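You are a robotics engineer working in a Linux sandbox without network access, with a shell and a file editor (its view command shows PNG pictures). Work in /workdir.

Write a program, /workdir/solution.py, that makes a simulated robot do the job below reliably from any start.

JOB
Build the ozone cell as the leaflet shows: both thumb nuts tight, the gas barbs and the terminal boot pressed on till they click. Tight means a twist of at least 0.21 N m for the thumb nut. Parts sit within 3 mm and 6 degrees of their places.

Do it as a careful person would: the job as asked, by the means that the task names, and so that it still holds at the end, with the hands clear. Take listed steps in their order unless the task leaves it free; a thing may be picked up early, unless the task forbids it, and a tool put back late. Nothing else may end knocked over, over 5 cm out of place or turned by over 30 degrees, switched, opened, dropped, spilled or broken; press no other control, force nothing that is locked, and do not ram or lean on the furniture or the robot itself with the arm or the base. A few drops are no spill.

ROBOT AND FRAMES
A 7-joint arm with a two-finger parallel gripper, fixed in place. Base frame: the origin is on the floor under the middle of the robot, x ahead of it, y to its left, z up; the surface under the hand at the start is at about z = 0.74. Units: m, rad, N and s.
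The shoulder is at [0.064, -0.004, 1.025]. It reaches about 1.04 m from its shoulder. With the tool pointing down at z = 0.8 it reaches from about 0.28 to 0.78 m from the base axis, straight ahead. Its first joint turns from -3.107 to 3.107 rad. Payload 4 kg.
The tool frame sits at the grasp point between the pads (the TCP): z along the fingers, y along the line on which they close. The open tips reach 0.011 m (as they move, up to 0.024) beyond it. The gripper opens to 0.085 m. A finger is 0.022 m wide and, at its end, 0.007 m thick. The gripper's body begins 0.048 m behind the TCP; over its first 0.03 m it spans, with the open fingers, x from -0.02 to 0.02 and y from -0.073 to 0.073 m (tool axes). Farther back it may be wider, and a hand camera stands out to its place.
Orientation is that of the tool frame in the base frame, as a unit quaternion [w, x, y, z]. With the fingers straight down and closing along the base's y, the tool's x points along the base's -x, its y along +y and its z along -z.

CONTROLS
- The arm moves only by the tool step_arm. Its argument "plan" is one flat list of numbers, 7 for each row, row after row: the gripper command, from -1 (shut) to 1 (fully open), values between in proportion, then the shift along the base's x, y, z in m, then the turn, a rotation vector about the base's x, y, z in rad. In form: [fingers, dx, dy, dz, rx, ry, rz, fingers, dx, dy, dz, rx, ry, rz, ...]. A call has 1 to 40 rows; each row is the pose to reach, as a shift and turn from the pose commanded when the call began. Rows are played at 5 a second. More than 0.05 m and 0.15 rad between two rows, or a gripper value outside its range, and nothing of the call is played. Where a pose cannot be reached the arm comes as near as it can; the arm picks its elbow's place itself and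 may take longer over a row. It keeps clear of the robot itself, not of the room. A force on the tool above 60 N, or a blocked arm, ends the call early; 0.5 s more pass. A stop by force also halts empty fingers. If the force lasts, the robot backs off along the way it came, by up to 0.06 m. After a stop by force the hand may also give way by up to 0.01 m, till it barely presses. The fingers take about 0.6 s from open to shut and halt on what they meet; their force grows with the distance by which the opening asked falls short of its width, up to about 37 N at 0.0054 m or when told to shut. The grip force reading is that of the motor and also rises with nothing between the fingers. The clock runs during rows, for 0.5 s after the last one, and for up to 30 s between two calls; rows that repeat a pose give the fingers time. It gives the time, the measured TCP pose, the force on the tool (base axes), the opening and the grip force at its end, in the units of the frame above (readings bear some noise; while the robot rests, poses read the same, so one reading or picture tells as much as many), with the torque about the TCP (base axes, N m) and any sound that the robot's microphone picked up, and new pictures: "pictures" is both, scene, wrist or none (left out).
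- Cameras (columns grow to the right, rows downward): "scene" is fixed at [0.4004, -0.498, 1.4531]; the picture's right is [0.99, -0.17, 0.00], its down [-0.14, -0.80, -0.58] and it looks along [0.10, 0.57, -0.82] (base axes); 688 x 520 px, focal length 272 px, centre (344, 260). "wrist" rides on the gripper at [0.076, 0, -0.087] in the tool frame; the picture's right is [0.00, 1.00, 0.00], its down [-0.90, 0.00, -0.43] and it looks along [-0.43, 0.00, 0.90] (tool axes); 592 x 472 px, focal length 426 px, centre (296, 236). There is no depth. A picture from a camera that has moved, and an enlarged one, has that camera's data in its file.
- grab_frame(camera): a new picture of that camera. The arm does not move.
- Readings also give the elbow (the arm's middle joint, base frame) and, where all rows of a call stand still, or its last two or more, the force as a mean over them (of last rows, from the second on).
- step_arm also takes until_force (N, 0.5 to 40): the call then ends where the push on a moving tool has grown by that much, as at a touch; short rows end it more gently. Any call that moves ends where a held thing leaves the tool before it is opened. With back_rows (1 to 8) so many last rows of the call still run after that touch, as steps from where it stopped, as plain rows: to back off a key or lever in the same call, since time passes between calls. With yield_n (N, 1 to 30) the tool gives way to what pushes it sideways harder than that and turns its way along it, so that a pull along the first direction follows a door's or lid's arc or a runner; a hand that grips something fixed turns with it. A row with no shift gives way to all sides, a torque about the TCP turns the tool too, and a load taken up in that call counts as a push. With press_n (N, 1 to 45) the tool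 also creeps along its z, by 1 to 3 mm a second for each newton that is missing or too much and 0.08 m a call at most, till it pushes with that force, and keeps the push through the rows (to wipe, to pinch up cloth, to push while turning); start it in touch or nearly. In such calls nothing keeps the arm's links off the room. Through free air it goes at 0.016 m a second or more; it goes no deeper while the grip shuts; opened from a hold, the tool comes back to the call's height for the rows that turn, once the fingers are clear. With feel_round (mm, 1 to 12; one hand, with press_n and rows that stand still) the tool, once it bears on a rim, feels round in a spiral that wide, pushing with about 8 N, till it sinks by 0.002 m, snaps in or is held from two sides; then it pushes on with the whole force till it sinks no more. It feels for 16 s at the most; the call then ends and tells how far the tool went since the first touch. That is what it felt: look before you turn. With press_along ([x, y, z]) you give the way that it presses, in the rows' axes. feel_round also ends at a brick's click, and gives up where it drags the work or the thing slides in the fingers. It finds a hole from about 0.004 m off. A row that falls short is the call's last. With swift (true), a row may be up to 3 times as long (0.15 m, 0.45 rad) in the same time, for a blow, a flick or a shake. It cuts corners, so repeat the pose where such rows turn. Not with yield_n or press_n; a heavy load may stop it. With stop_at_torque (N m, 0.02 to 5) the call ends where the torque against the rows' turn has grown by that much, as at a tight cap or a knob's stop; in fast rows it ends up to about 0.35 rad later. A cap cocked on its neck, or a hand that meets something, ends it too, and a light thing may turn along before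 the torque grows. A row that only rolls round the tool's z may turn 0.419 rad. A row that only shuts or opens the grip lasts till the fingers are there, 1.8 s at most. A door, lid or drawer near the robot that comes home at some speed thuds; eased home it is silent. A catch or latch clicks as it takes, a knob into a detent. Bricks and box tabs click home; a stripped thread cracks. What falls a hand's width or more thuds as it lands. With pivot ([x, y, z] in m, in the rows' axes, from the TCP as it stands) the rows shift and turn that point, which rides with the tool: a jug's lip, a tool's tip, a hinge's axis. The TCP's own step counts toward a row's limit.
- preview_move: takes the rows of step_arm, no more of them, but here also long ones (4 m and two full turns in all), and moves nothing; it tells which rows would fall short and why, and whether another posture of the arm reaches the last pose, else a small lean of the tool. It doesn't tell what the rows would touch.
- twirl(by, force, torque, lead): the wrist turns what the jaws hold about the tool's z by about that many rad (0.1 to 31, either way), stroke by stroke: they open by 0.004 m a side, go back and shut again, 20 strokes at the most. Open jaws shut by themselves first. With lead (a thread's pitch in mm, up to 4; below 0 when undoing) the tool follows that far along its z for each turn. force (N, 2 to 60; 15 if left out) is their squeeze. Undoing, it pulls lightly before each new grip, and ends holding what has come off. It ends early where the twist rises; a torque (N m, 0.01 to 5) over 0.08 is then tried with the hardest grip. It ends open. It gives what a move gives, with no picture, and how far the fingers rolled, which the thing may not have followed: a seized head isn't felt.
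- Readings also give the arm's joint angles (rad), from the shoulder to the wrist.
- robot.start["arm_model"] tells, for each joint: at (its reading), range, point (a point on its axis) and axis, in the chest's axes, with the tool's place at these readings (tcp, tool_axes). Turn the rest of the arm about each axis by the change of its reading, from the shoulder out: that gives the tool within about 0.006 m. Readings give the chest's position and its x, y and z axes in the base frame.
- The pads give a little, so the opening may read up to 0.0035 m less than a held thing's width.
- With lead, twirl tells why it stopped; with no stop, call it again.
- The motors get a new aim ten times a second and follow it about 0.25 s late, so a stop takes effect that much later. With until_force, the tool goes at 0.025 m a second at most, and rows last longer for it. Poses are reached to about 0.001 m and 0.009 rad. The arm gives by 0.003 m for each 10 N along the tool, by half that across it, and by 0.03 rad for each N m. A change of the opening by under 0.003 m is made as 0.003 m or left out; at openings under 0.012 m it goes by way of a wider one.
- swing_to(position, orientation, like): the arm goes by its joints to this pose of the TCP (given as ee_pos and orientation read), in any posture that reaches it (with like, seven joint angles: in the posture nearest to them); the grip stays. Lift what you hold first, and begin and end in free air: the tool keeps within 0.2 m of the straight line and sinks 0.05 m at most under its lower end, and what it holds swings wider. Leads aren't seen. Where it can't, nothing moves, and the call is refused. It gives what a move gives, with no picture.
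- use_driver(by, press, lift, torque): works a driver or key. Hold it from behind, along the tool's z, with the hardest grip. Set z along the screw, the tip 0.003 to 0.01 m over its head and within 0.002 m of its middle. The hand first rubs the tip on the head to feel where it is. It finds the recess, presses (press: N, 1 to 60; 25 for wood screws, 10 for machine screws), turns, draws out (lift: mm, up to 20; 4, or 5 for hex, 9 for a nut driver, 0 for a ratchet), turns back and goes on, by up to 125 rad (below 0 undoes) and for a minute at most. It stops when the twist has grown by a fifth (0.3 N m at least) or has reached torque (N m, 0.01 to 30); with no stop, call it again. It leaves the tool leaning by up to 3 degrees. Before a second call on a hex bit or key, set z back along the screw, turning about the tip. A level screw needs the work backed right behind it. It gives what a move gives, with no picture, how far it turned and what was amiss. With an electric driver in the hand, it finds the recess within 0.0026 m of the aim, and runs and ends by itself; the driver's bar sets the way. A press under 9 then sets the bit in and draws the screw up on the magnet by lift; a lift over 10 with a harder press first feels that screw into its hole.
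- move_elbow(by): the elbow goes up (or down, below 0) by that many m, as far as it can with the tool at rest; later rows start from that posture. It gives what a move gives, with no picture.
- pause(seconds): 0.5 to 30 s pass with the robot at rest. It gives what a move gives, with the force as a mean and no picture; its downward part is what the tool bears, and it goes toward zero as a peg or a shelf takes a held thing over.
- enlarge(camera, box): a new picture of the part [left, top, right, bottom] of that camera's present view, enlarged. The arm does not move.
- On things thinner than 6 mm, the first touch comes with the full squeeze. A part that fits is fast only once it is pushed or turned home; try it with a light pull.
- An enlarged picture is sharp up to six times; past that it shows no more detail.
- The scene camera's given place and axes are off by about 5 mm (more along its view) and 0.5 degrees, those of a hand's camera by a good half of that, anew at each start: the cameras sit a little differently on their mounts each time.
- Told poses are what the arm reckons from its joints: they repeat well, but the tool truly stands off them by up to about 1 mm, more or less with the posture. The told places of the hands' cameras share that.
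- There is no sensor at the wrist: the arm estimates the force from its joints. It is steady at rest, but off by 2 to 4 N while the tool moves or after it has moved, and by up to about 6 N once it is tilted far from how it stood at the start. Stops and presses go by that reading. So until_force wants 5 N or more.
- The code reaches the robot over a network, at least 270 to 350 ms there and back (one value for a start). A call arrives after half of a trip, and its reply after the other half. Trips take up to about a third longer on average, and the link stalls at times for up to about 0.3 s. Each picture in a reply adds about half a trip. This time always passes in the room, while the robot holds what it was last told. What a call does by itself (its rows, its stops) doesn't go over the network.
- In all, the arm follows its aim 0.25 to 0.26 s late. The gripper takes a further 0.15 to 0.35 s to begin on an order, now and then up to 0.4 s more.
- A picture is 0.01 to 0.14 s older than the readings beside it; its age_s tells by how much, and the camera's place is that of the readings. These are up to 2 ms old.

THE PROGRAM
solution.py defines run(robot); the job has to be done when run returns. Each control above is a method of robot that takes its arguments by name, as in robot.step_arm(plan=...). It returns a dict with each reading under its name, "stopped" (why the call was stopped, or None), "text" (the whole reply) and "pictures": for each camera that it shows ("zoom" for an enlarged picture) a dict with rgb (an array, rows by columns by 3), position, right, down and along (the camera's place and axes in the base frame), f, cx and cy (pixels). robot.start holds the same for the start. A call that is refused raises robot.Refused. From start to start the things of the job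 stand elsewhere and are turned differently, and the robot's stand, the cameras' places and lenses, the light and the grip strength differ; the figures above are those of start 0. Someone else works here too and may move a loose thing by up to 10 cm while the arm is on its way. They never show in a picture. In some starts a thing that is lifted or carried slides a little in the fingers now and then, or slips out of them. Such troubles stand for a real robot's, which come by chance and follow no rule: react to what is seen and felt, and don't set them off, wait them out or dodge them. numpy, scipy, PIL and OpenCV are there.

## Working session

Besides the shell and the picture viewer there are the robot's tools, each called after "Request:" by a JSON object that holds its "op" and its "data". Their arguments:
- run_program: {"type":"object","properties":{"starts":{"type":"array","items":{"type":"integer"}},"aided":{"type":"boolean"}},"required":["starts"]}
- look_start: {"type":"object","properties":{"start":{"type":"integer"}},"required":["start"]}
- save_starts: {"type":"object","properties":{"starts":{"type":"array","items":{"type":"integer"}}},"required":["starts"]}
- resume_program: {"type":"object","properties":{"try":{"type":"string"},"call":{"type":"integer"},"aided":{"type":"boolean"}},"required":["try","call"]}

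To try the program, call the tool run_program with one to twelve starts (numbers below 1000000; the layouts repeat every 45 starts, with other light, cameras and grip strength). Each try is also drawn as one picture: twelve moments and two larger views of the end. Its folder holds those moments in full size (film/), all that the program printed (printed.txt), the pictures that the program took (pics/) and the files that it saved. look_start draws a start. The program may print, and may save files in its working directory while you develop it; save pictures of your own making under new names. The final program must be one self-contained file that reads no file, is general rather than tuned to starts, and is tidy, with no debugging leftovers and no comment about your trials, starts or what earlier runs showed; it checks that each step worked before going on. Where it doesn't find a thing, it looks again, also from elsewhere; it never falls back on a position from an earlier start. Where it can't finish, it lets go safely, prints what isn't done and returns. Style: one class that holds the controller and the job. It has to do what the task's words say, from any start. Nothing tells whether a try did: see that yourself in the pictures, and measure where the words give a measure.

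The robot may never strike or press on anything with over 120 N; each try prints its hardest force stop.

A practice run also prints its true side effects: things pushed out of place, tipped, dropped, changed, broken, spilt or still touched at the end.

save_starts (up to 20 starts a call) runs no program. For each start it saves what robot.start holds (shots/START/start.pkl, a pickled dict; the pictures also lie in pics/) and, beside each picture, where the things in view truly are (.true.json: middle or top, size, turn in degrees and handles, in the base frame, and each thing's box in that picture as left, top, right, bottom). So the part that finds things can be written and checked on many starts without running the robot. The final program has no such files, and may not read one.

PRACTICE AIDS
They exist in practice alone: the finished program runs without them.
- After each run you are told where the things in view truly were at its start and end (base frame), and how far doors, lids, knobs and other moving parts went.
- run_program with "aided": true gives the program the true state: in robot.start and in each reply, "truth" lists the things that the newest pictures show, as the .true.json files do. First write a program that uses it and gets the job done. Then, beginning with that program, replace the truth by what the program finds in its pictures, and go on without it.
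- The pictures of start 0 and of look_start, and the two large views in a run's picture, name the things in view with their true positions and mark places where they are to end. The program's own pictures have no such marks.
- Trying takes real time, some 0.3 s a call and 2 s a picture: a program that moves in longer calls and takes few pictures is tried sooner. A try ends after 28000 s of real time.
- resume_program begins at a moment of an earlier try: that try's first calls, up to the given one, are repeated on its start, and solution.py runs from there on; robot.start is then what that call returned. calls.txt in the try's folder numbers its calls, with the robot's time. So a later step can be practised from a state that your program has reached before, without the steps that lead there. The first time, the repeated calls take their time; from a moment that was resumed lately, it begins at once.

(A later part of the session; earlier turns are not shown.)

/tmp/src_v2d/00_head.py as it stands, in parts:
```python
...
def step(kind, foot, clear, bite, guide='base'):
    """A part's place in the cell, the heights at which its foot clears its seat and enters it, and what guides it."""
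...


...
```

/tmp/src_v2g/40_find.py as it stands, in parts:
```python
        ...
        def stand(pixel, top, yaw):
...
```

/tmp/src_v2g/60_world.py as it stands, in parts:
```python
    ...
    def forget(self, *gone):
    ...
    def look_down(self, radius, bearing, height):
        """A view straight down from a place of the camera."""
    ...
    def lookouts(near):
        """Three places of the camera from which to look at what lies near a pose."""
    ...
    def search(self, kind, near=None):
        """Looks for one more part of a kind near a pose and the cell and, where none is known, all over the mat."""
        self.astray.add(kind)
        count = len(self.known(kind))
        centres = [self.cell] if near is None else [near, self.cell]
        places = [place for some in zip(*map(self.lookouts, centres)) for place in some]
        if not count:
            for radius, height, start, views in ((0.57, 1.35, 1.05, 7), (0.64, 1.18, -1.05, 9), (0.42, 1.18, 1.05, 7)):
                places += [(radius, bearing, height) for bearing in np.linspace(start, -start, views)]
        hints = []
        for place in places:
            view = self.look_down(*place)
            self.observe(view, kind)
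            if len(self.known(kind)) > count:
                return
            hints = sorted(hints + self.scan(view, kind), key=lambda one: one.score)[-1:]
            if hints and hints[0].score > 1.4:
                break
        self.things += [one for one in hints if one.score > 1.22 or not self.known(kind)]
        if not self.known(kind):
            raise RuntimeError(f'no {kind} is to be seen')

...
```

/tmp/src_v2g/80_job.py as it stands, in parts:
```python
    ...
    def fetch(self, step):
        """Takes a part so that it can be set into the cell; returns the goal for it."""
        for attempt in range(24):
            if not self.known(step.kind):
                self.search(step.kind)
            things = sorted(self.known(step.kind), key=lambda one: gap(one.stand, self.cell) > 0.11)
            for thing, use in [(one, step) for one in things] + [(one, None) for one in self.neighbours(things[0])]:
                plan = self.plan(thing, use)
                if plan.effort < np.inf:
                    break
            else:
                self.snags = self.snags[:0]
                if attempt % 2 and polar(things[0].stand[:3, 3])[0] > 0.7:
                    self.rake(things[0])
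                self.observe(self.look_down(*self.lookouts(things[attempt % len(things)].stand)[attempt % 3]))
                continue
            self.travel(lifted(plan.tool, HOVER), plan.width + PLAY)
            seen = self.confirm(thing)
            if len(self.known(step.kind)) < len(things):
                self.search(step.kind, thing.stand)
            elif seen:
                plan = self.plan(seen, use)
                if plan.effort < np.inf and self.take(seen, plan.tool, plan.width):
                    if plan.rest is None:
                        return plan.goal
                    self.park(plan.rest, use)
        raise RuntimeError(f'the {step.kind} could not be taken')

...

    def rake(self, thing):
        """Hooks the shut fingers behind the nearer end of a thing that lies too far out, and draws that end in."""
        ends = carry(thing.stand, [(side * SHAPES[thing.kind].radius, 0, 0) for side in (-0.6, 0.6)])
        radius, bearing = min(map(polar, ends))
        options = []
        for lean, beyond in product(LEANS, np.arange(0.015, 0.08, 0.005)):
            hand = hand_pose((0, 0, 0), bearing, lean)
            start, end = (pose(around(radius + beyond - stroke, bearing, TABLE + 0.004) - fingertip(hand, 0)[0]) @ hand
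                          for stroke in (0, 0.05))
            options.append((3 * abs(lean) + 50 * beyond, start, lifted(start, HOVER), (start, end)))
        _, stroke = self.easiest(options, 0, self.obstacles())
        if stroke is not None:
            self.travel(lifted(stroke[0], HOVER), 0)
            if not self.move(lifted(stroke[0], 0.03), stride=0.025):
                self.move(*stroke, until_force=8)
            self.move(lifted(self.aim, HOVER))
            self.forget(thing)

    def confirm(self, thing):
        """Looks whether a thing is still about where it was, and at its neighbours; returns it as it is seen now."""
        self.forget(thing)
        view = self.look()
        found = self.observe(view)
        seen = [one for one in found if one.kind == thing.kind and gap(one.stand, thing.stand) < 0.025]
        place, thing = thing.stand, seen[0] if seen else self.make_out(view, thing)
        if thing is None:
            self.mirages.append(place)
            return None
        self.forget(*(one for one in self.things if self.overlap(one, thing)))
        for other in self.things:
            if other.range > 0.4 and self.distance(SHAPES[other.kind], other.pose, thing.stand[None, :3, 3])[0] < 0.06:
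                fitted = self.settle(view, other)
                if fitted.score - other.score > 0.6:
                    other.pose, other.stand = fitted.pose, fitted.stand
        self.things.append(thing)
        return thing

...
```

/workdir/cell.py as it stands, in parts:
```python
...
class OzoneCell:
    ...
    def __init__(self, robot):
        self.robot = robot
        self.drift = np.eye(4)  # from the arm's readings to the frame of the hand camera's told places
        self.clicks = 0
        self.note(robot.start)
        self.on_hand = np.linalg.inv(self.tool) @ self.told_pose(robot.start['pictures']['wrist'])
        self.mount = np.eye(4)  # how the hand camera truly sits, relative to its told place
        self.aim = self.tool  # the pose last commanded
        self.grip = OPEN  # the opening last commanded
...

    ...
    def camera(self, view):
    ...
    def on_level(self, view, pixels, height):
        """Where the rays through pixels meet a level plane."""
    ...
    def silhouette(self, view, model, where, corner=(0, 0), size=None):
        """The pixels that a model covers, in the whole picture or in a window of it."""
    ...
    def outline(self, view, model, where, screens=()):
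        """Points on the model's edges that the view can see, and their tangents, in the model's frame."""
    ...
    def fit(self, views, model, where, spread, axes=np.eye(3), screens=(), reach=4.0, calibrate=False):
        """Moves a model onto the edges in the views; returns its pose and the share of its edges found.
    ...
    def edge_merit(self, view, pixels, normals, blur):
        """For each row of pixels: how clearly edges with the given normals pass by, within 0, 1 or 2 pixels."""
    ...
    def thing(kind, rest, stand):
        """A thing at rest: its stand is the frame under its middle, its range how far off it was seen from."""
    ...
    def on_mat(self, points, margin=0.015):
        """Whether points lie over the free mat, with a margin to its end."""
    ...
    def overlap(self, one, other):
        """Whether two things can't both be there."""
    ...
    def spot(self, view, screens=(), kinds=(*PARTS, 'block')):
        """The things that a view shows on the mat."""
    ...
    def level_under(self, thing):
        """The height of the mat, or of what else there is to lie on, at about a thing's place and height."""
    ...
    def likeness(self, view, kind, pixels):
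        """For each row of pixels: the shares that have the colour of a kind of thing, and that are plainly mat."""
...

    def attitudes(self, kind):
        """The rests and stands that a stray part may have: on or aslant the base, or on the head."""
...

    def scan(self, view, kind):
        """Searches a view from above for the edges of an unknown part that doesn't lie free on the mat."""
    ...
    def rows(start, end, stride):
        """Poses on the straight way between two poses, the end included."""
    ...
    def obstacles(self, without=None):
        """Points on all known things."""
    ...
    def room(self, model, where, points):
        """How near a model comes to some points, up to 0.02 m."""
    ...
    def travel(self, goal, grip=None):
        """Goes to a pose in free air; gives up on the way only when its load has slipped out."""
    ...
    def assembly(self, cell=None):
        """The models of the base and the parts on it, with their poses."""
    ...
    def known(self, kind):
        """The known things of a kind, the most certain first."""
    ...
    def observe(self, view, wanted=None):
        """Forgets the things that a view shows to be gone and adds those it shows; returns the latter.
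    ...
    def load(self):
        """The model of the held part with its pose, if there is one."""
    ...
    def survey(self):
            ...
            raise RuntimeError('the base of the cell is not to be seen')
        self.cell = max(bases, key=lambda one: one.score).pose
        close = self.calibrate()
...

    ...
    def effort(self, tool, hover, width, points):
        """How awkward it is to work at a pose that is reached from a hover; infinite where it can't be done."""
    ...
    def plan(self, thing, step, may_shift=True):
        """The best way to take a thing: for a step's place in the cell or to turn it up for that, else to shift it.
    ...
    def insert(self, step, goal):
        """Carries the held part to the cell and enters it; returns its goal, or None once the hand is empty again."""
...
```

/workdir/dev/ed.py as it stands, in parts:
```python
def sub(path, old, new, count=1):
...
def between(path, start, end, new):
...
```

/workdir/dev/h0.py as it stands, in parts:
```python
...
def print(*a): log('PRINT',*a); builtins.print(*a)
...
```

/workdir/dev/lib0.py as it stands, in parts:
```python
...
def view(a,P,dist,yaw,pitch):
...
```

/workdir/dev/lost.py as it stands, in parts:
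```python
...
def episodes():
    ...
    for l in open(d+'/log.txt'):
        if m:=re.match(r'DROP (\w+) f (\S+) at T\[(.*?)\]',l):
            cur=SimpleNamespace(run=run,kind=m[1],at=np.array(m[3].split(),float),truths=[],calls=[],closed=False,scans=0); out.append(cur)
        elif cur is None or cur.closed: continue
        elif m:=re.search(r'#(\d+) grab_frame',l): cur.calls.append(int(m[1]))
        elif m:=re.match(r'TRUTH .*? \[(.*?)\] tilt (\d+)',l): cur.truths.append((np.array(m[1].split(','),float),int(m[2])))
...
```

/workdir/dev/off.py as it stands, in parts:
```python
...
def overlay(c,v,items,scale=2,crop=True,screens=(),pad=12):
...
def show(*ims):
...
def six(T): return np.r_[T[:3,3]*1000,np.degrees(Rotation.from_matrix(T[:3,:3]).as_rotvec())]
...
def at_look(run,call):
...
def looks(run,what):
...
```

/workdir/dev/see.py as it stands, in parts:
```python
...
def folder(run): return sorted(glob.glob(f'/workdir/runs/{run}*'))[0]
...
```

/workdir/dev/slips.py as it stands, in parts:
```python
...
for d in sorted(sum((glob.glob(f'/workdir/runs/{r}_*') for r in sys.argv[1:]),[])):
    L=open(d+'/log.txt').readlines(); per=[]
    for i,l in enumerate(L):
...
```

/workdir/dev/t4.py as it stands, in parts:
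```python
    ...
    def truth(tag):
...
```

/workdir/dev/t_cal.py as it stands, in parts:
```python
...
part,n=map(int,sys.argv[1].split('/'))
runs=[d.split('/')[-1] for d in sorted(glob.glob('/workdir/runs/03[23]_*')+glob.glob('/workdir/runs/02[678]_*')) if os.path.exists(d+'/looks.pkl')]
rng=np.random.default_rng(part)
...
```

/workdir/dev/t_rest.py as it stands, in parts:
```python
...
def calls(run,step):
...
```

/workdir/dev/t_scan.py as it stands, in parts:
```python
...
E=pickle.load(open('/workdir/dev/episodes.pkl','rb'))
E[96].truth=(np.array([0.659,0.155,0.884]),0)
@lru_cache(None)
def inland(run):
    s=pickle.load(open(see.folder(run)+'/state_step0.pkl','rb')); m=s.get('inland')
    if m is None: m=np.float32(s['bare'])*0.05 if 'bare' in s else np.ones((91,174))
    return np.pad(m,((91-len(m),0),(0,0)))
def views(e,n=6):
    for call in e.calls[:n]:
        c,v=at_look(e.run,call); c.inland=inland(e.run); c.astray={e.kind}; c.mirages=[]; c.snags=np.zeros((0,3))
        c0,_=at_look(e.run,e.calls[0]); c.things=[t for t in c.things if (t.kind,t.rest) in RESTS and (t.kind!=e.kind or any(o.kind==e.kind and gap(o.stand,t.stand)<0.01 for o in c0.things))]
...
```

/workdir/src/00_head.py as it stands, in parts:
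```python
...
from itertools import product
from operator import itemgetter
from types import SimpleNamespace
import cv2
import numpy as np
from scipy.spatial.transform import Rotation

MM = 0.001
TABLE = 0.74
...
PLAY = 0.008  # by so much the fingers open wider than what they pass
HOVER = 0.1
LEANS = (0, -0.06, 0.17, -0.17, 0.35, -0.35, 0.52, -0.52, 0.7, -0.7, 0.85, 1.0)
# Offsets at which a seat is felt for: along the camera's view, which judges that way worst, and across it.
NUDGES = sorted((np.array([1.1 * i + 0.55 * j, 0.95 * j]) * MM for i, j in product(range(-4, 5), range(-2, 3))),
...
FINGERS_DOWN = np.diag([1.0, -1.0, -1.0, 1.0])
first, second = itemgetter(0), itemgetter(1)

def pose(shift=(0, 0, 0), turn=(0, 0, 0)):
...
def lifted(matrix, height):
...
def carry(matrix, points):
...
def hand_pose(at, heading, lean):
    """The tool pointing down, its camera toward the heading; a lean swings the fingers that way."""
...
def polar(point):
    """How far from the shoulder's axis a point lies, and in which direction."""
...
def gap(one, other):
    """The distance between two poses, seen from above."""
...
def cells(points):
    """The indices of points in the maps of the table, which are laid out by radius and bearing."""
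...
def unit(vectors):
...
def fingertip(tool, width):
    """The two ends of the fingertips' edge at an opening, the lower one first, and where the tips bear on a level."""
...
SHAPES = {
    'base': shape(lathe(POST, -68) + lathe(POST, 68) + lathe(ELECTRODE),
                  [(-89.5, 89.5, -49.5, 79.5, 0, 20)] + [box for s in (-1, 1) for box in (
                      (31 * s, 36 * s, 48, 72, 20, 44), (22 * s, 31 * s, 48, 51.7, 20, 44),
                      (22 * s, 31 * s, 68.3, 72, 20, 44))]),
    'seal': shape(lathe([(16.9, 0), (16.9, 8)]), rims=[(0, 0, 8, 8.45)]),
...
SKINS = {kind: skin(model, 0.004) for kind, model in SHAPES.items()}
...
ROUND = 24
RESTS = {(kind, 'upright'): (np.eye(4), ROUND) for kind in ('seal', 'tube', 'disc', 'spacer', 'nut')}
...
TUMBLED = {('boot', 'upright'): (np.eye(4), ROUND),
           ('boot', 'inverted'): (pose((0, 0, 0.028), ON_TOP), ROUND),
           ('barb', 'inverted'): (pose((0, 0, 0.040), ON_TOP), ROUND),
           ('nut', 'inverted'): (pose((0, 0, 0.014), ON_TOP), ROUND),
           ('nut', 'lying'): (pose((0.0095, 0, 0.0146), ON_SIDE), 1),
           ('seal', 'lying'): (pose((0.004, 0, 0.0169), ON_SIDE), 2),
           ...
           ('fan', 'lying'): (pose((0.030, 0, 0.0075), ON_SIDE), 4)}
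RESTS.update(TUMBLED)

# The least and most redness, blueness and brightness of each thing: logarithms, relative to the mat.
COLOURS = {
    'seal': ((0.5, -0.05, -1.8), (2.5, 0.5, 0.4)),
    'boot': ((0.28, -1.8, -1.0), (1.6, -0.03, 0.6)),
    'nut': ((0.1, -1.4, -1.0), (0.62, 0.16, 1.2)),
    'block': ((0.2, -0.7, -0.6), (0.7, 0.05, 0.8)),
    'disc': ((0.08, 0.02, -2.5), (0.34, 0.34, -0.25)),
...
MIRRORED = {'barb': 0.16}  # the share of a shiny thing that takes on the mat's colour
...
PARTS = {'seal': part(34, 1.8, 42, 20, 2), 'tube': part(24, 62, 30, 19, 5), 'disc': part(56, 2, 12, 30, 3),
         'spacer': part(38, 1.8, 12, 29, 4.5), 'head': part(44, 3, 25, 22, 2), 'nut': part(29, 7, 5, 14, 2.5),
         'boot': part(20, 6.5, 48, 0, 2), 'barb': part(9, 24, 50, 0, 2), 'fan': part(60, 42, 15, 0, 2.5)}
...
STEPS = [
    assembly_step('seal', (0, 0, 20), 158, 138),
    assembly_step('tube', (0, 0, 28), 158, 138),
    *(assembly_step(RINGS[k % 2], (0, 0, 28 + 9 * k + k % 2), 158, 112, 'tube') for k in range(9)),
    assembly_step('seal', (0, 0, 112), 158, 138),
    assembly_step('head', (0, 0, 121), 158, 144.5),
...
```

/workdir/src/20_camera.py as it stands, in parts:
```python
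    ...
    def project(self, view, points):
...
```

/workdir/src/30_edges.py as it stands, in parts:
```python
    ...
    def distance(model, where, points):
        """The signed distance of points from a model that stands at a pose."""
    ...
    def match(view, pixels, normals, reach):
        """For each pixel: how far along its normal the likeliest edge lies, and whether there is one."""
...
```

View /tmp/a.png

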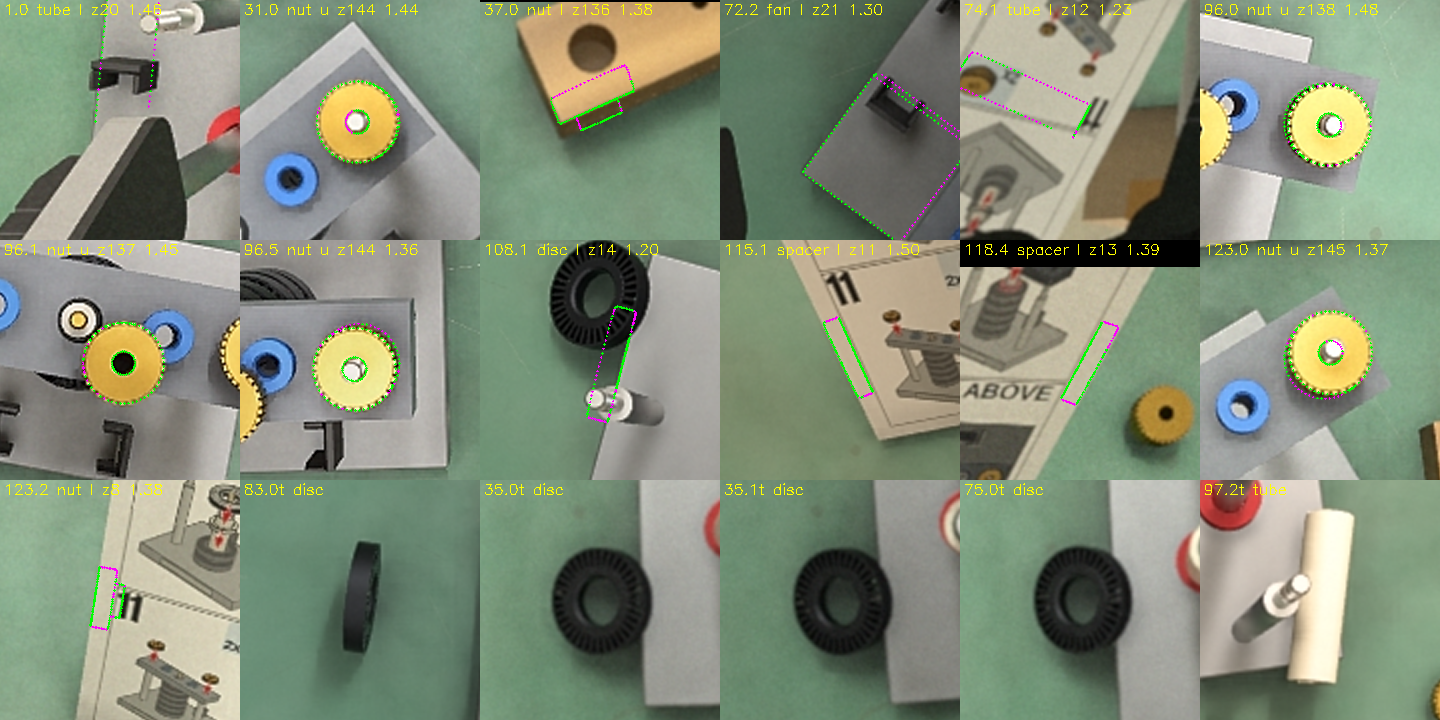

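```bash
cd /workdir && cat > dev/d_scan.py <<'E'
"d_scan.py k.j ... : inner values of scan"
import sys; A=sys.argv[1:]; sys.argv=sys.argv[:1]; sys.path.insert(0,'/workdir/dev')
from t_scan import *
for a in A:
    k,j=map(int,a.split('.')); e=E[k]; call,c,v=list(views(e))[j]; c.observe(v,e.kind)
    print('##',a,e.kind,e.truth,'px',c.project(v,e.truth[0]),'inland',c.inland[cells(e.truth[0])],[(t.kind,t.rest,round(t.score,2)) for t in c.things if np.linalg.norm(t.stand[:2,3]-e.truth[0][:2])<0.05])
    mo,sk=c.make_out,c.seek; S=[]
    def seek(*a,**k): r=sk(*a,**k); S.append(r); return r
    def make_out(view,t):
        r=mo(view,t); d=(carry(t.pose,SHAPES[t.kind].middle)-e.truth[0])*1000
        if np.hypot(*d[:2])<25:
            w=S[-1][0]; P=carry(w,SKINS[t.kind])
            print(t.rest,'tilt',round(np.degrees(np.arccos(t.pose[2,2]))),d,'flat/lean',round(S[-2][1],2),round(S[-1][1],2),(carry(w,SHAPES[t.kind].middle)-e.truth[0])*1000,round(np.degrees(np.arccos(w[2,2].clip(-1,1)))),'like',np.array(c.likeness(v,t.kind,c.project(v,P))),'sunk %.1f'%(1000*min(P[:,2].min()-TABLE,*(c.distance(*o,P).min() for o in c.assembly()))),r and round(r.score,2))
        return r
    c.seek,c.make_out=seek,make_out; c.scan(v,e.kind)
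E
python3 dev/d_scan.py 35.0 35.1 83.0 106.0 106.1 115.1 115.2 97.2 17.1 27.0
```

```text
## 35.0 disc (array([ 0.5 , -0.02,  0.76]), 26) px [256.66 238.69] inland 0.05 []
upright tilt 40 [-1.52 -2.49 14.8 ] flat/lean 0.61 0.6 [-0.67 -0.37  6.26] 31 like [0.85 0.02] sunk 4.8 None
upright tilt 40 [ 1.47 -2.89 14.8 ] flat/lean 0.61 0.57 [ 0.72 -1.2   6.12] 29 like [0.82 0.03] sunk 5.2 None
upright tilt 40 [-1.52 -2.49 14.8 ] flat/lean 0.6 0.6 [-0.75 -0.67  6.82] 30 like [0.84 0.01] sunk 5.4 None
## 35.1 disc (array([ 0.5 , -0.02,  0.76]), 26) px [231.85 272.45] inland 0.05 []
upright tilt 40 [-0.04 -4.4  14.8 ] flat/lean 0.57 0.58 [-0.25 -1.76  8.34] 29 like [0.78 0.04] sunk 7.6 None
upright tilt 40 [-0.04 -4.4  14.8 ] flat/lean 0.57 0.59 [-0.23 -1.99  8.81] 29 like [0.78 0.03] sunk 7.8 None
upright tilt 40 [-0.04 -4.4  14.8 ] flat/lean 0.58 0.59 [-0.23 -1.65  7.42] 28 like [0.78 0.04] sunk 6.7 None
## 83.0 disc (array([0.59, 0.25, 0.77]), 90) px [252.77 214.71] inland 0.18341600418090837 []
## 106.0 spacer (array([ 0.58, -0.  ,  0.78]), 48) px [301.78 232.25] inland 0.21010000228881853 []
upright tilt 40 [  1.18  -1.46 -12.76] flat/lean 0.46 0.63 [  0.27  -1.98 -10.05] 47 like [0.86 0.  ] sunk -8.5 None
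upright tilt 40 [  1.18  -1.46 -12.76] flat/lean 0.46 0.68 [  0.71  -2.39 -12.03] 50 like [0.86 0.  ] sunk -10.0 None
upright tilt 40 [  1.18  -1.46 -12.76] flat/lean 0.48 0.57 [  0.49  -1.31 -11.15] 43 like [0.83 0.  ] sunk -8.9 None
lying tilt 90 [ 4.2   7.78 -9.1 ] flat/lean 0.46 0.53 [ 1.63  6.91 -9.62] 85 like [0.6 0. ] sunk -10.0 None
## 106.1 spacer (array([ 0.58, -0.  ,  0.78]), 48) px [245.3  270.49] inland 0.21010000228881853 []
upright tilt 40 [ -0.97  -2.24 -12.76] flat/lean 0.46 0.69 [-0.23 -1.04 -9.23] 48 like [0.88 0.  ] sunk -8.0 None
upright tilt 40 [ -0.66   0.82 -12.76] flat/lean 0.44 0.55 [  0.28   0.06 -10.8 ] 39 like [0.84 0.  ] sunk -7.8 None
upright tilt 40 [ -0.97  -2.24 -12.76] flat/lean 0.45 0.54 [ -0.22  -0.61 -12.03] 43 like [0.81 0.  ] sunk -9.8 None
lying tilt 90 [ 3.62  9.17 -9.1 ] flat/lean 0.47 0.53 [  4.08   6.25 -12.13] 90 like [0.81 0.  ] sunk -10.0 None
lying tilt 90 [-4.32 -8.43 -9.1 ] flat/lean 0.44 0.39 [-5.16 -9.11 -9.94] 94 like [0.81 0.  ] sunk -10.0 None
## 115.1 spacer (array([ 0.58, -0.  ,  0.76]), 45) px [239.84 319.07] inland 0.200550003051758 [('barb', 'lying', np.float64(1.25))]
## 115.2 spacer (array([ 0.58, -0.  ,  0.76]), 45) px [357.85 195.69] inland 0.200550003051758 [('barb', 'lying', np.float64(1.25))]
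## 97.2 tube (array([0.58, 0.  , 0.77]), 90) px [397.23 165.62] inland 0.18145000457763688 []
lying tilt 90 [  5.62  -0.21 -11.  ] flat/lean 0.78 0.9 [ 2.16 -0.2  -4.6 ] 95 like [1. 0.] sunk -5.7 None
upright tilt 0 [-6.96 22.15 19.  ] flat/lean 0.32 0.48 [-7.61 22.02 18.46] 2 like [0.96 0.  ] sunk -10.0 None
lying tilt 90 [  4.38   5.89 -11.  ] flat/lean 0.78 0.9 [ 2.11 -0.09 -4.17] 85 like [1. 0.] sunk -5.2 None
lying tilt 90 [  5.62  -0.21 -11.  ] flat/lean 0.77 0.9 [ 2.16 -0.18 -4.53] 95 like [1. 0.] sunk -5.6 None
## 17.1 disc (array([0.5 , 0.22, 0.76]), 155) px [183.26 233.08] inland 0.05 []
lying tilt 90 [  9.27 -18.29  21.9 ] flat/lean 0.43 0.57 [ 11.52 -21.82  18.85] 100 like [0.41 0.  ] sunk -4.5 None
upright tilt 40 [ 2.77 -3.35 15.8 ] flat/lean 0.55 0.74 [ 1.58 -0.72  5.87] 26 like [0.66 0.09] sunk 5.1 1.16
lying tilt 90 [  6.46 -18.97  21.9 ] flat/lean 0.48 0.51 [  9.97 -22.32  20.22] 99 like [0.43 0.  ] sunk -4.3 None
## 27.0 disc (array([ 0.57, -0.  ,  0.76]), 23) px [249.13 268.15] inland 0.05 []
upright tilt 40 [ 4.99 -5.32 16.8 ] flat/lean 0.64 0.55 [ 3.4  -4.73 12.01] 16 like [0.57 0.1 ] sunk -0.4 1.04
upright tilt 40 [ 4.99 -5.32 16.8 ] flat/lean 0.63 0.55 [ 3.28 -4.57 10.6 ] 16 like [0.56 0.1 ] sunk -1.7 1.07
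```

```bash
cd /workdir && cat > /tmp/e.py <<'E'
import sys; sys.path.insert(0,'/workdir/dev')
from ed import *
between('40_find.py','    def make_out(','    def attitudes(','''    def air_round(self, thing, points):
        """For each row of points of a thing: how near it comes to the mat, the cell and the things beside it."""
        beside = [(SHAPES[one.kind], one.pose) for one in self.things if gap(one.stand, thing.stand) > 0.015]
        near = [one for one in self.assembly() + beside if gap(one[1], thing.stand) < one[0].radius + 0.1]
        return np.min([points[..., 2] - TABLE, *(self.distance(*one, points) for one in near)], axis=(0, -1))

    def grounded(self, view, thing, where):
        """A pose of a thing, moved along the line of sight to the nearest place where it bears on something."""
        points, shifts = carry(where, SKINS[thing.kind][::3]), np.arange(-20, 21) * MM
        ray = unit(self.camera(view)[:3, 3] - points.mean(0))
        free = self.air_round(thing, points + shifts[:, None, None] * ray) > -MM
        return pose(min(shifts[1:][free[1:] & ~free[:-1]], key=abs, default=0) * ray) @ where

    def make_out(self, view, thing):
        """A thing that may lie on or lean against others, as its edges and colour show it near a guess; else None."""
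        model, (resting, fold) = SHAPES[thing.kind], RESTS[thing.kind, thing.rest]
        screens, yaw, found = self.assembly() + self.load(), 0 if fold == ROUND else 0.12, []
        level = pose((*thing.stand[:2, 3], self.level_under(thing)), (0, 0, np.arctan2(*thing.stand[1::-1, 0])))
        flat = self.seek(view, model, level @ resting, (0.003, 0.003, 0.0003, 0, 0, yaw), screens=screens)
        leaning = self.seek(view, model, thing.pose, (0.003, 0.003, 0.005, 0.2, 0.2, yaw), screens=screens)
        for _ in range(2):
            leaning = self.fit([view], model, self.grounded(view, thing, leaning[0]),
                               (0.001, 0.001, 0.001, 0.1, 0.1, yaw), screens=screens, reach=3)
        for (where, support), doubt in ((flat, 0), (leaning, 0.08)):
            shown, whole = (len(self.outline(view, model, where, some)[0]) for some in (screens + view.screens, ()))
            points, one = carry(where, SKINS[thing.kind]), self.thing(thing.kind, thing.rest, where @ inv(resting))
            coloured, bare = self.likeness(view, thing.kind, self.project(view, points))
            one.score = support + 0.6 - doubt - max(0.0, bare - 0.1 - 2 * MIRRORED.get(thing.kind, 0))
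            one.range = np.linalg.norm(self.camera(view)[:3, 3] - where[:3, 3])
            if support > max(0.56, 0.8 - 0.5 * coloured) and shown > 0.55 * whole:
                found += [one] if self.air_round(thing, points) > -0.004 else []
        return max(found, key=by_score, default=None)

''')
between('40_find.py','    def scan(',None,'''    def hideouts(self, view, kind):
        """The pixels at which a stray part may be: of its colour, over the mat, and clear of all that is known."""
        coloured = cv2.blur(cv2.inRange(view.tint, *COLOURS[kind]), (25, 25)) > 25
        for model, where in view.screens + [(SHAPES[one.kind], one.pose) for one in self.things
                                            if one.kind == kind or (one.kind in PARTS and one.score > 1.5)]:
            coloured &= self.silhouette(view, model, where) == 0
        pixels = np.argwhere(coloured[30:-30:3, 30:-30:3])[:, ::-1] * 3 + 30
        for height in (0.06, 0.12, 0.18):
            pixels = pixels[self.clutter[cells(self.on_level(view, pixels, TABLE + height))] < height]
        return pixels[self.on_mat(self.on_level(view, pixels, TABLE + 0.02))]

    def scan(self, view, kind):
        """Searches a view from above for the edges of a stray part that doesn't lie free on the mat."""
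        model, pixels, peaks, guesses = SHAPES[kind], self.hideouts(view, kind), [], []
        for rest, stand in self.attitudes(kind) if len(pixels) else ():
            middle = carry(stand @ RESTS[kind, rest][0], model.middle)
            where = pose(self.on_level(view, view.centre, middle[2]) - middle) @ stand @ RESTS[kind, rest][0]
            edges, normals = self.normals(view, where, *self.outline(view, model, where))
            faces = self.project(view, carry(where, SKINS[kind][::1 + len(SKINS[kind]) // 40]))
            few, shifts = slice(None, None, 1 + len(edges) // 70), pixels[:, None] - view.centre
            coloured, bare = self.likeness(view, kind, shifts + faces)
            merit = self.edge_merit(view, shifts + edges[few], normals[few], 2) + 0.2 * coloured - bare
            for _ in range(6):
                best = pixels[merit.argmax()]
                shift = pose(self.on_level(view, best, middle[2]) - middle)
                peaks.append((merit.max(), self.thing(kind, rest, shift @ stand)))
                merit[np.abs(pixels - best).max(1) < 12] = -1
        for _, guess in sorted(peaks, key=first, reverse=True):
            if len(guesses) < 10 and sum(gap(guess.stand, one.stand) < 0.012 for one in guesses) < 3:
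                guesses.append(guess)
        found = [one for one in (self.make_out(view, guess) for guess in guesses) if one
                 and self.on_mat(one.stand[:3, 3]) and all(gap(one.stand, at) > 0.012 for _, at in self.assembly())
                 and not any(self.overlap(one, old) for old in self.things if old.kind == kind or old.score > one.score)]
        for one in found:
            one.score -= 0.1 * sum(gap(one.stand, mirage) < 0.02 for mirage in self.mirages)
        return found
''')
sub('00_head.py','from operator import itemgetter','from operator import attrgetter, itemgetter')
sub('00_head.py','first, second = itemgetter(0), itemgetter(1)',"first, second, by_score = itemgetter(0), itemgetter(1), attrgetter('score')")
sub('00_head.py','import numpy as np\n','import numpy as np\nfrom numpy.linalg import inv, norm\n')
E
python3 /tmp/e.py && sed -i 's/np\.linalg\.inv(/inv(/g; s/np\.linalg\.norm(/norm(/g; s/key=lambda one: one\.score/key=by_score/g' src/*.py && ./build.sh && grep -n "inv\b\|norm\b" cell.py | grep -v "inv(\|norm(" ; python3 - <<'E'
import re
s=open('/workdir/dev/t_scan.py').read()
s=s.replace("def views(e,n=6):","""@lru_cache(None)
def clutter(run):
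    m=pickle.load(open(see.folder(run)+'/state_step0.pkl','rb'))['clutter']; return np.pad(m,((91-len(m),0),(0,0)))
def views(e,n=6):""").replace("c.astray={e.kind};","c.clutter=clutter(e.run); c.astray={e.kind};")
open('/workdir/dev/t_scan.py','w').write(s)
E
export OMP_NUM_THREADS=1 && (python3 dev/t_scan.py 0/2 > /tmp/s0.txt 2>&1 & python3 dev/t_scan.py 1/2 > /tmp/s1.txt 2>&1; wait; sort -n /tmp/s0.txt /tmp/s1.txt | cut -c1-170 | tee /tmp/scan_new.txt)
```

```text
14:from numpy.linalg import inv, norm
1 tube (42, 0) u1.56+(4,0,t0) u1.53+(4,0,t0) obs:u1.87+(3,-0,t0) 2.2s
6 spacer (25, 0) u1.35+(3,-2,t0) - 2.8s
17 disc (16, 155) u1.31+(1,-1,t24) u1.37+(1,-0,t26) - - u1.35+(1,0,t26) u1.21X 2.8s
18 seal (17, 90) - - - - - - 0.3s
19 seal (120, 31) - - u1.16X l1.16X - - 2.5s
24 tube (27, 113) l1.37+(2,0,t66) l1.35+(1,-0,t66) 3.3s
27 disc (15, 23) u1.24+(3,-10,t0) obs:u1.90X obs:u1.88X obs:u1.91X 1.2s
30 head (16, 16) obs:u1.57+(4,-6,t0) - obs:u1.43+(2,-6,t0) u1.19+(9,16,t20) obs:u1.58+(4,-6,t0) - 3.2s
31 nut (7, 0) u1.42+(1,0,t0) u1.31+(0,1,t9) u1.27+(4,0,t7) 3.7s
34 tube (42, 0) l1.16X obs:u1.70+(1,-0,t0) u1.53+(1,-0,t0) 2.2s
35 disc (17, 26) u1.19+(0,0,t29) u1.22+(0,-1,t27) obs:u1.81X 2.7s
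36 disc (5, 0) u1.21X obs:u1.63+(1,-0,t0) obs:u1.68+(1,-0,t0) obs:u1.67+(1,-0,t0) obs:u1.50+(0,-0,t0) obs:u1.56+(0,-0,t0) 1.1s
37 nut None l1.29X obs:u1.59X obs:u1.49X obs:u1.46X obs:u1.46X obs:u1.50X 1.0s
43 barb None obs:i1.87X - obs:i1.26X - obs:i2.02X obs:i1.35X 1.1s
47 seal (25, 180) u1.56+(1,-1,t0) u1.49+(2,-1,t0) 3.0s
50 fan (7, 0) - u1.19X - - obs:l1.62+(1,0,t90) obs:l1.79+(1,-0,t90) 2.0s
51 seal (25, 0) u1.55+(1,-1,t0) obs:u1.85X 1.9s
57 disc (26, 0) u1.40+(1,-1,t0) obs:u1.91X 2.0s
72 fan (19, 25) l1.40+(1,-1,t91) - l1.30X l1.42+(0,-1,t91) l1.41+(1,-0,t90) 3.8s
74 tube (36, 84) l1.49+(1,-4,t90) - 3.5s
75 disc (18, 29) u1.19+(0,1,t32) obs:u1.79X 1.7s
79 barb None - - - - - - 3.9s
83 disc (28, 90) - obs:u1.92X 1.6s
90 seal (25, 0) u1.51+(1,-1,t0) u1.50+(1,-1,t0) 2.7s
96 nut (144, 0) u1.40+(8,-0,t0) u1.45+(8,-0,t0) u1.31+(8,-0,t0) u1.30+(8,-0,t0) u1.39+(8,0,t0) - 2.2s
97 tube (33, 90) l1.41+(1,-1,t90) l1.45+(2,-1,t90) l1.38+(1,-1,t90) l1.50+(2,-1,t90) l1.45+(2,-1,t90) l1.37+(1,-1,t90) 3.2s
100 spacer (25, 0) u1.29+(2,-1,t0) u1.27+(2,-1,t0) u1.27+(3,-1,t0) u1.31+(2,-1,t0) u1.24+(2,-1,t0) - 3.3s
102 spacer (25, 0) u1.33+(2,-1,t0) u1.32+(2,-1,t0) u1.29+(2,-1,t0) u1.29+(2,1,t10) - - 3.0s
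106 spacer (38, 48) u1.27+(2,-2,t49) u1.27+(2,-2,t49) u1.26+(2,-2,t49) u1.28+(2,-2,t49) u1.29+(2,-2,t48) - 3.2s
108 disc (17, 26) u1.35+(1,-1,t27) u1.38+(1,-1,t26) obs:u1.90X 2.7s
115 spacer (16, 45) u1.43+(2,0,t47) u1.41+(2,-0,t46) u1.38+(2,-0,t47) u1.39+(2,0,t47) u1.38+(2,-0,t46) - 3.3s
118 spacer (25, 0) u1.34+(1,-1,t0) u1.33+(1,-1,t0) - l1.18X u1.27+(2,-1,t0) u1.27+(2,-1,t0) 3.0s
120 head (22, 90) obs:l1.76+(1,0,t90) - obs:l1.66+(1,-0,t90) obs:l1.46+(16,-0,t90) obs:l1.53+(1,0,t90) obs:l1.59+(2,-0,t90) 1.4s
122 tube (66, 0) u1.55+(2,0,t0) u1.55+(1,0,t0) 2.7s
123 nut None - i0.77X - l1.33X - - 2.6s
```

```bash
cd /workdir && cat > /tmp/e.py <<'E'
import sys; sys.path.insert(0,'/workdir/dev')
from ed import *
between('60_world.py','''            hints = sorted(hints + self.scan''','''        if not self.known(kind):
            raise RuntimeError(f'no {kind}''','''            for one in sorted(self.scan(view, kind), key=by_score)[-1:]:
                one.score += 0.1 * sum(gap(one.stand, other.stand) < 0.006 for other in hints)
                hints = sorted([*hints, one], key=by_score)
            if hints and hints[-1].score > 1.4:
                break
        self.things += [one for one in hints[-1:] if one.score > 1.25 or not self.known(kind)]
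''')
between('80_job.py','    def rake(','    def confirm(','''    def strokes(self, thing):
        """The options (cost, start, end) for the fingertips to shove a thing along a free way."""
        body, options = carry(thing.pose, SKINS[thing.kind]), []
        middle, topple = body.mean(0), (thing.kind, thing.rest) == TOPPLED
        levels = [body[:, 2].max() - 0.01] if topple else [body[:, 2].min() + 0.004, middle[2]]
        for heading in [np.pi / 2] if topple else np.arange(12) * np.pi / 6:
            frame = pose(middle * (1, 1, 0), (0, 0, np.arctan2(*thing.stand[1::-1, 0]) + heading))
            path = np.outer((0.015, 0.03, STROKE), frame[:3, 0]) + (0, 0, 0.002)
            if self.air_round(thing, body + path[:, None]).min() < -0.002 or not self.on_mat(middle + 2 * path[-1]):
                continue
            after, (x, y, z) = pose(middle + path[-1]), carry(inv(frame), body).T
            cost = 60 * (max(0.0, polar(after[:3, 3])[0] - 0.55) + max(0.0, 0.2 - gap(after, self.cell)))
            for level, aside in product(levels, (0, 0.05, -0.05)):
                met = x[(np.abs(y - aside) < 0.007) & (z > level + 0.002)]
                options += [(cost + 100 * (level - levels[0] + run_up) + 10 * abs(aside),
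                             *carry(frame, [(met.min() + ahead, aside, level) for ahead in (-run_up, STROKE)]))
                            for run_up in (0.018, 0.03) if len(met)]
        return options

    def rake(self, thing):
        """Shoves a thing with the shut fingers: in from afar, off the cell, or over; returns whether there was room."""
        bearing, points, others = polar(thing.stand[:3, 3])[1], self.obstacles(), self.obstacles(thing)
        hands = [(3 * lean + 0.3 * abs(turn), hand_pose((0, 0, 0), bearing + turn, lean))
                 for lean in (0, 0.3, 0.55, 0.8) for turn in np.arange(-4, 5) * np.pi / 5]
        hands = [(cost, pose(-fingertip(hand, 0)[0]) @ hand) for cost, hand in hands]
        for (_, start, end), (_, hand) in sorted(product(self.strokes(thing), hands), key=lambda x: x[0][0] + x[1][0]):
            start, end = pose(start) @ hand, pose(end) @ hand
            checks = [(start, points)] + [(row, others) for row in self.rows(start, end, 0.025)]
            if all(self.effort(tool, lifted(tool, HOVER), 0, some) < 4 for tool, some in checks):
                self.travel(lifted(start, HOVER), 0)
                if not self.move(lifted(start, 0.04), stride=0.025):
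                    self.move(start, end, until_force=8)
                self.move(lifted(self.aim, HOVER))
                self.forget(thing)
                self.search(thing.kind, thing.stand)
                return True
        return False

''')
sub('80_job.py','''            for thing, use in [(one, step)''','''            if (step.kind, things[0].rest) == TOPPLED and self.rake(things[0]):
                continue
            for thing, use in [(one, step)''')
sub('80_job.py','''                if attempt % 2 and polar(things[0].stand[:3, 3])[0] > 0.7:
                    self.rake(things[0])
                self.observe(self.look_down(*self.lookouts(things[attempt % len(things)].stand)[attempt % 3]))
''','''                if not (attempt % 2 and any(map(self.rake, things))):
                    self.observe(self.look_down(*self.lookouts(things[attempt % len(things)].stand)[attempt % 3]))
''')
sub('00_head.py','''RESTS.update(TUMBLED)
''','''RESTS.update(TUMBLED)
TOPPLED = ('head', 'lying')  # no grip can turn this up, so it is pushed over
''')
sub('00_head.py','''HOVER = 0.1
''','''HOVER = 0.1
STROKE = 0.05  # so far a part is shoved that can't be taken where it lies
''')
E
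python3 /tmp/e.py && ./build.sh && cat > dev/t_rake.py <<'E'
"offline: plan / rake options for stray parts in stored states"
import sys,time; sys.argv=sys.argv[:1]; sys.path.insert(0,'/workdir/dev')
from t_scan import *
class Stop(Exception): pass
for k in (97,106,115,120,96,17,35,108,24,72,74,122):
    e=E[k]
    for call,c,v in views(e):
        k0=len(c.known(e.kind)); c.observe(v,e.kind)
        F=sorted(c.scan(v,e.kind),key=by_score)[-1:] if len(c.known(e.kind))==k0 else []
        c.things+=F
        T=[t for t in c.known(e.kind) if np.linalg.norm(t.stand[:2,3]-e.truth[0][:2])<0.03]
        if T: break
    t=T[0]; step=[s for s in STEPS[len(c.built)-1:] if s.kind==e.kind][0]
    t0=time.time(); p=c.plan(t,step); t1=time.time(); out=[]
    c.travel=lambda *a:None; c.search=lambda *a:None
    def move(*g,**k):
        if len(g)==2: out.append(f'lean {np.degrees(np.arccos(-g[0][2,2])):.0f} tip {carry(inv(c.cell),fingertip(g[0],0)[0])*1000} by {c.cell[:3,:3].T@(g[1]-g[0])[:3,3]*1000}')
    c.move=move; n=len(c.strokes(t)); r=c.rake(t)
    print(k,e.kind,t.rest,'at',carry(inv(c.cell),carry(t.pose,SHAPES[t.kind].middle))*1000,'plan',round(p.effort,1),getattr(p,'rest',''),f'{t1-t0:.0f}s | rake',n,out,f'{time.time()-t1:.0f}s',flush=True)
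E
python3 dev/t_rake.py
```

```text
97 tube lying at [-58.41 -38.36  31.99] plan inf  0s | rake 44 ['lean 46 tip [ -0.15 -52.7   23.99] by [-66.03  16.24   0.  ]'] 1s
106 spacer upright at [44.36 44.85 36.03] plan 6.6 None 2s | rake 16 [] 2s
115 spacer upright at [-86.93 -54.96  16.49] plan 0.6 None 0s | rake 28 ['lean 46 tip [-50.68 -60.51  17.47] by [-67.47   8.45   0.02]'] 2s
120 head lying at [184.43 -57.68  22.15] plan 9.1 lying 0s | rake 6 ['lean 0 tip [207.78 -61.94  34.17] by [-66.89  12.23  -0.06]'] 0s
96 nut upright at [-18.94  12.07 143.99] plan 0.3 None 0s | rake 24 ['lean 0 tip [ -5.82 -17.75 145.54] by [-27.37  62.25  -0.14]'] 0s
17 disc upright at [-111.52  -30.5    14.95] plan 0.3 None 0s | rake 24 ['lean 32 tip [-88.07 -69.48  17.12] by [-36.03  57.67  -0.22]'] 2s
35 disc upright at [ 34.84 -71.08  17.12] plan 0.8 None 1s | rake 28 ['lean 46 tip [-10.74 -78.9    3.13] by [67.27  9.91  0.  ]'] 2s
108 disc upright at [-111.35   51.21   16.35] plan 0.6 None 1s | rake 28 ['lean 0 tip [-106.29  109.09    3.39] by [ -8.3  -79.57   0.05]'] 1s
24 tube lying at [-186.79   43.2    26.82] plan inf  1s | rake 12 ['lean 0 tip [-158.12   33.79    3.11] by [-62.29  27.28  -0.09]'] 0s
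72 fan lying at [ 136.83 -213.94   17.63] plan 0.8 upright 0s | rake 28 ['lean 0 tip [ 156.27 -258.07    1.95] by [-27.42  62.23  -0.  ]'] 0s
74 tube lying at [-10.1   51.69  32.  ] plan 5.7 upright 0s | rake 8 [] 1s
122 tube upright at [-236.63  142.09   66.19] plan 1.4 None 3s | rake 48 ['lean 0 tip [-266.48  138.62   28.26] by [67.57  7.66 -0.15]'] 0s
```

```bash
cd /workdir && cat > dev/t_conf.py <<'E'
"t_conf.py PART/N : confirm() again on stored pictures where spot() did not show the thing"
import sys,time; part,n=map(int,sys.argv[1].split('/')); sys.argv=sys.argv[:1]; sys.path.insert(0,'/workdir/dev')
from t_scan import *
import os
runs=[os.path.basename(d) for d in sorted(glob.glob('/workdir/runs/03[23]_*')+glob.glob('/workdir/runs/026_*'))]
same=tot=0
for run in runs[part::n]:
    L=open(see.folder(run)+'/log.txt').readlines(); S=pickle.load(open(see.folder(run)+'/looks.pkl','rb')); calls=sorted(S); call=None
    for i,l in enumerate(L):
        if m:=re.search(r'#(\d+) grab_frame',l): call=int(m[1])
        m=re.match(r'confirm \((\w+)/(\w)\[(.*?)\]s\S+\) -> (.*) \S+s$',l)
        if not m or L[i-1].startswith('observe'): continue
        xy=np.array(m[3].split(),float)/1000
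        P=[t for k in calls[max(0,calls.index(call)-3):calls.index(call)] for t in pickle.loads(S[k]['things']) if t.kind==m[1] and t.rest[0]==m[2] and np.linalg.norm(t.stand[:2,3]-xy)<0.0012]
        if not P: continue
        c,v=at_look(run,call); c.inland=inland(run); c.look=lambda:v; c.mirages=[]
        r=c.confirm(P[-1]); tot+=1
        o=re.search(r'\[(.*?)\]',m[4]); o=o and np.array(o[1].split(),float)
        if (r is None)==(o is None) and (r is None or (np.linalg.norm(r.stand[:2,3]*1000-o)<1.3 and r.stand[2,2]>0.9999)): same+=1
        else: print(run,call,m[1],m[2],'old',m[4],'new',r and (r.stand[:3,3]*1000,round(np.degrees(np.arccos(r.stand[2,2].clip(-1,1)))),round(r.score,2)),flush=True)
print(same,'of',tot)
E
export OMP_NUM_THREADS=1; python3 dev/t_conf.py 0/2 > /tmp/s0.txt 2>&1 & python3 dev/t_conf.py 1/2 > /tmp/s1.txt 2>&1; wait; cat /tmp/s0.txt /tmp/s1.txt | cut -c1-170
```

```text
Traceback (most recent call last):
  File "/workdir/dev/t_conf.py", line 7, in <module>
    for run in runs[part::n]:
               ~~~~^^^^^^^^^
TypeError: slice indices must be integers or None or have an __index__ method
Traceback (most recent call last):
  File "/workdir/dev/t_conf.py", line 7, in <module>
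    for run in runs[part::n]:
               ~~~~^^^^^^^^^
TypeError: slice indices must be integers or None or have an __index__ method
```

```bash
cd /workdir && sed -i 's/part,n=map/PART,N=map/; s/runs\[part::n\]/runs[PART::N]/' dev/t_conf.py; export OMP_NUM_THREADS=1; python3 dev/t_conf.py 0/2 > /tmp/s0.txt 2>&1 & python3 dev/t_conf.py 1/2 > /tmp/s1.txt 2>&1; wait; cat /tmp/s0.txt /tmp/s1.txt | cut -c1-170
```

```text
16 of 16
032_start59 267 disc u old disc/u[579. 215.]s1.48 new (array([579.16, 214.93, 752.21]), 26, 1.4)
033_start29 399 nut u old nut/u[464.  19.]s1.27 new (array([462.25,  19.26, 740.68]), 7, 1.14)
26 of 28
```

```bash
cd /workdir && cat > /tmp/v.py <<'E'
import sys; sys.path.insert(0,'/workdir/dev')
from t_scan import *
run='033_start29'; c,v=at_look(run,399); c.inland=inland(run); c.look=lambda:v
t=c.thing('nut','upright',pose((0.464,0.019,TABLE)))
sk=c.seek; ft=c.fit
def seek(view,model,*a,**k):
    r=sk(view,model,*a,**k)
    if model is SHAPES['nut']: P=carry(r[0],SKINS['nut']); print('seek',six(r[0]),r[1],c.likeness(v,'nut',c.project(v,P)),c.air_round(t,P))
    return r
c.seek=seek
r=c.confirm(t); print(six(r.pose),r.score,[(o.kind,o.score,o.stand[:2,3]) for o in c.things if gap(o.stand,t.stand)<0.06])
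show(overlay(c,v,[('nut',r.pose)],scale=3,pad=50),overlay(c,v,[('nut',t.pose)],scale=3,pad=50))
E
python3 /tmp/v.py
```

```text
seek [463.    18.98 740.06   0.    -0.    -0.  ] 0.45508988348745166 (np.float64(0.9205776173285198), np.float64(0.0)) 6.141156458316921e-05
seek [464.31  18.58 743.81  -0.84   3.06   0.01] 0.6750555502186746 (np.float64(0.924187725631769), np.float64(0.0)) 0.00336593007573871
[462.37  19.13 740.86   0.73   6.46   0.08] 1.13728408660279 [('boot', np.float64(1.5764153792592412), array([ 0.46, -0.03])), ('nut', 1.13728408660279, array([0.46, 0.02]))]
```

View /tmp/a.png

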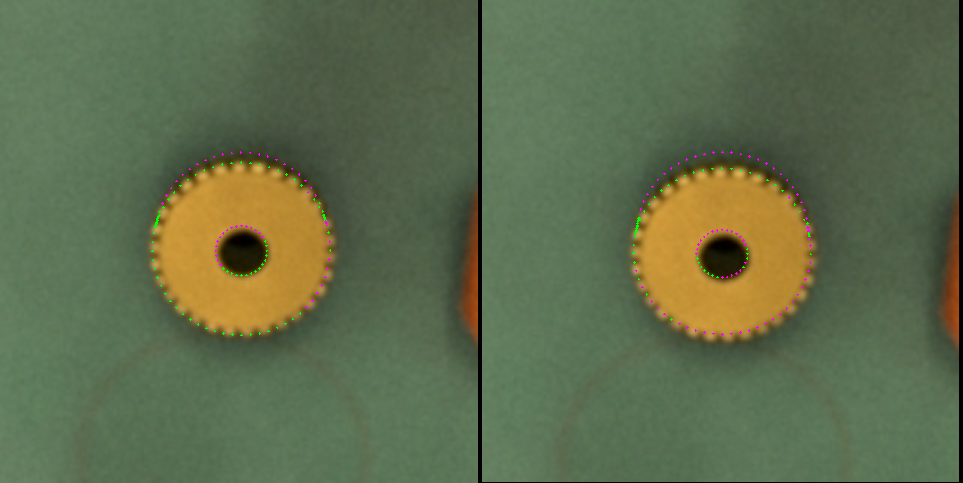

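```bash
cd /workdir && python3 - <<'E'
import glob,re,collections
d=collections.defaultdict(list); mo=collections.Counter(); h=collections.defaultdict(list); b=collections.defaultdict(list)
for f in sorted(sum((glob.glob(f'/workdir/runs/{r}_*/log.txt') for r in ('026','033')),[])):
    L=open(f).readlines(); kind=None
    for i,l in enumerate(L):
        if l.startswith('==== step'): kind=l.split()[-1]
        m=re.match(r'confirm \((\w+)/.*-> \w+/.*s(\d\.\d+) ',l)
        if m:
            spot=any(m[1]+'/' in x and 's'+m[2] in x for x in L[i-8:i] if x.startswith('observe'))
            if spot: d[m[1]].append(float(m[2]))
            else: mo[m[1]]+=1; d[m[1]+'*'].append(float(m[2]))
        if l.startswith('see_held'): h[kind].append(float(L[i-1].split()[-1]))
        if l.startswith('see_base'): b[kind].append(max(float(x.split()[-1]) for x in L[i-2:i] if '[] d' in x))
for k in sorted(d): print(k,len(d[k]),sorted(d[k])[:10])
print('held'); [print(k,sorted(v)[:6]) for k,v in h.items()]
print('base'); [print(k,sorted(v)[:6]) for k,v in b.items()]
E
```

```text
Traceback (most recent call last):
  File "<stdin>", line 13, in <module>
ValueError: max() iterable argument is empty
```

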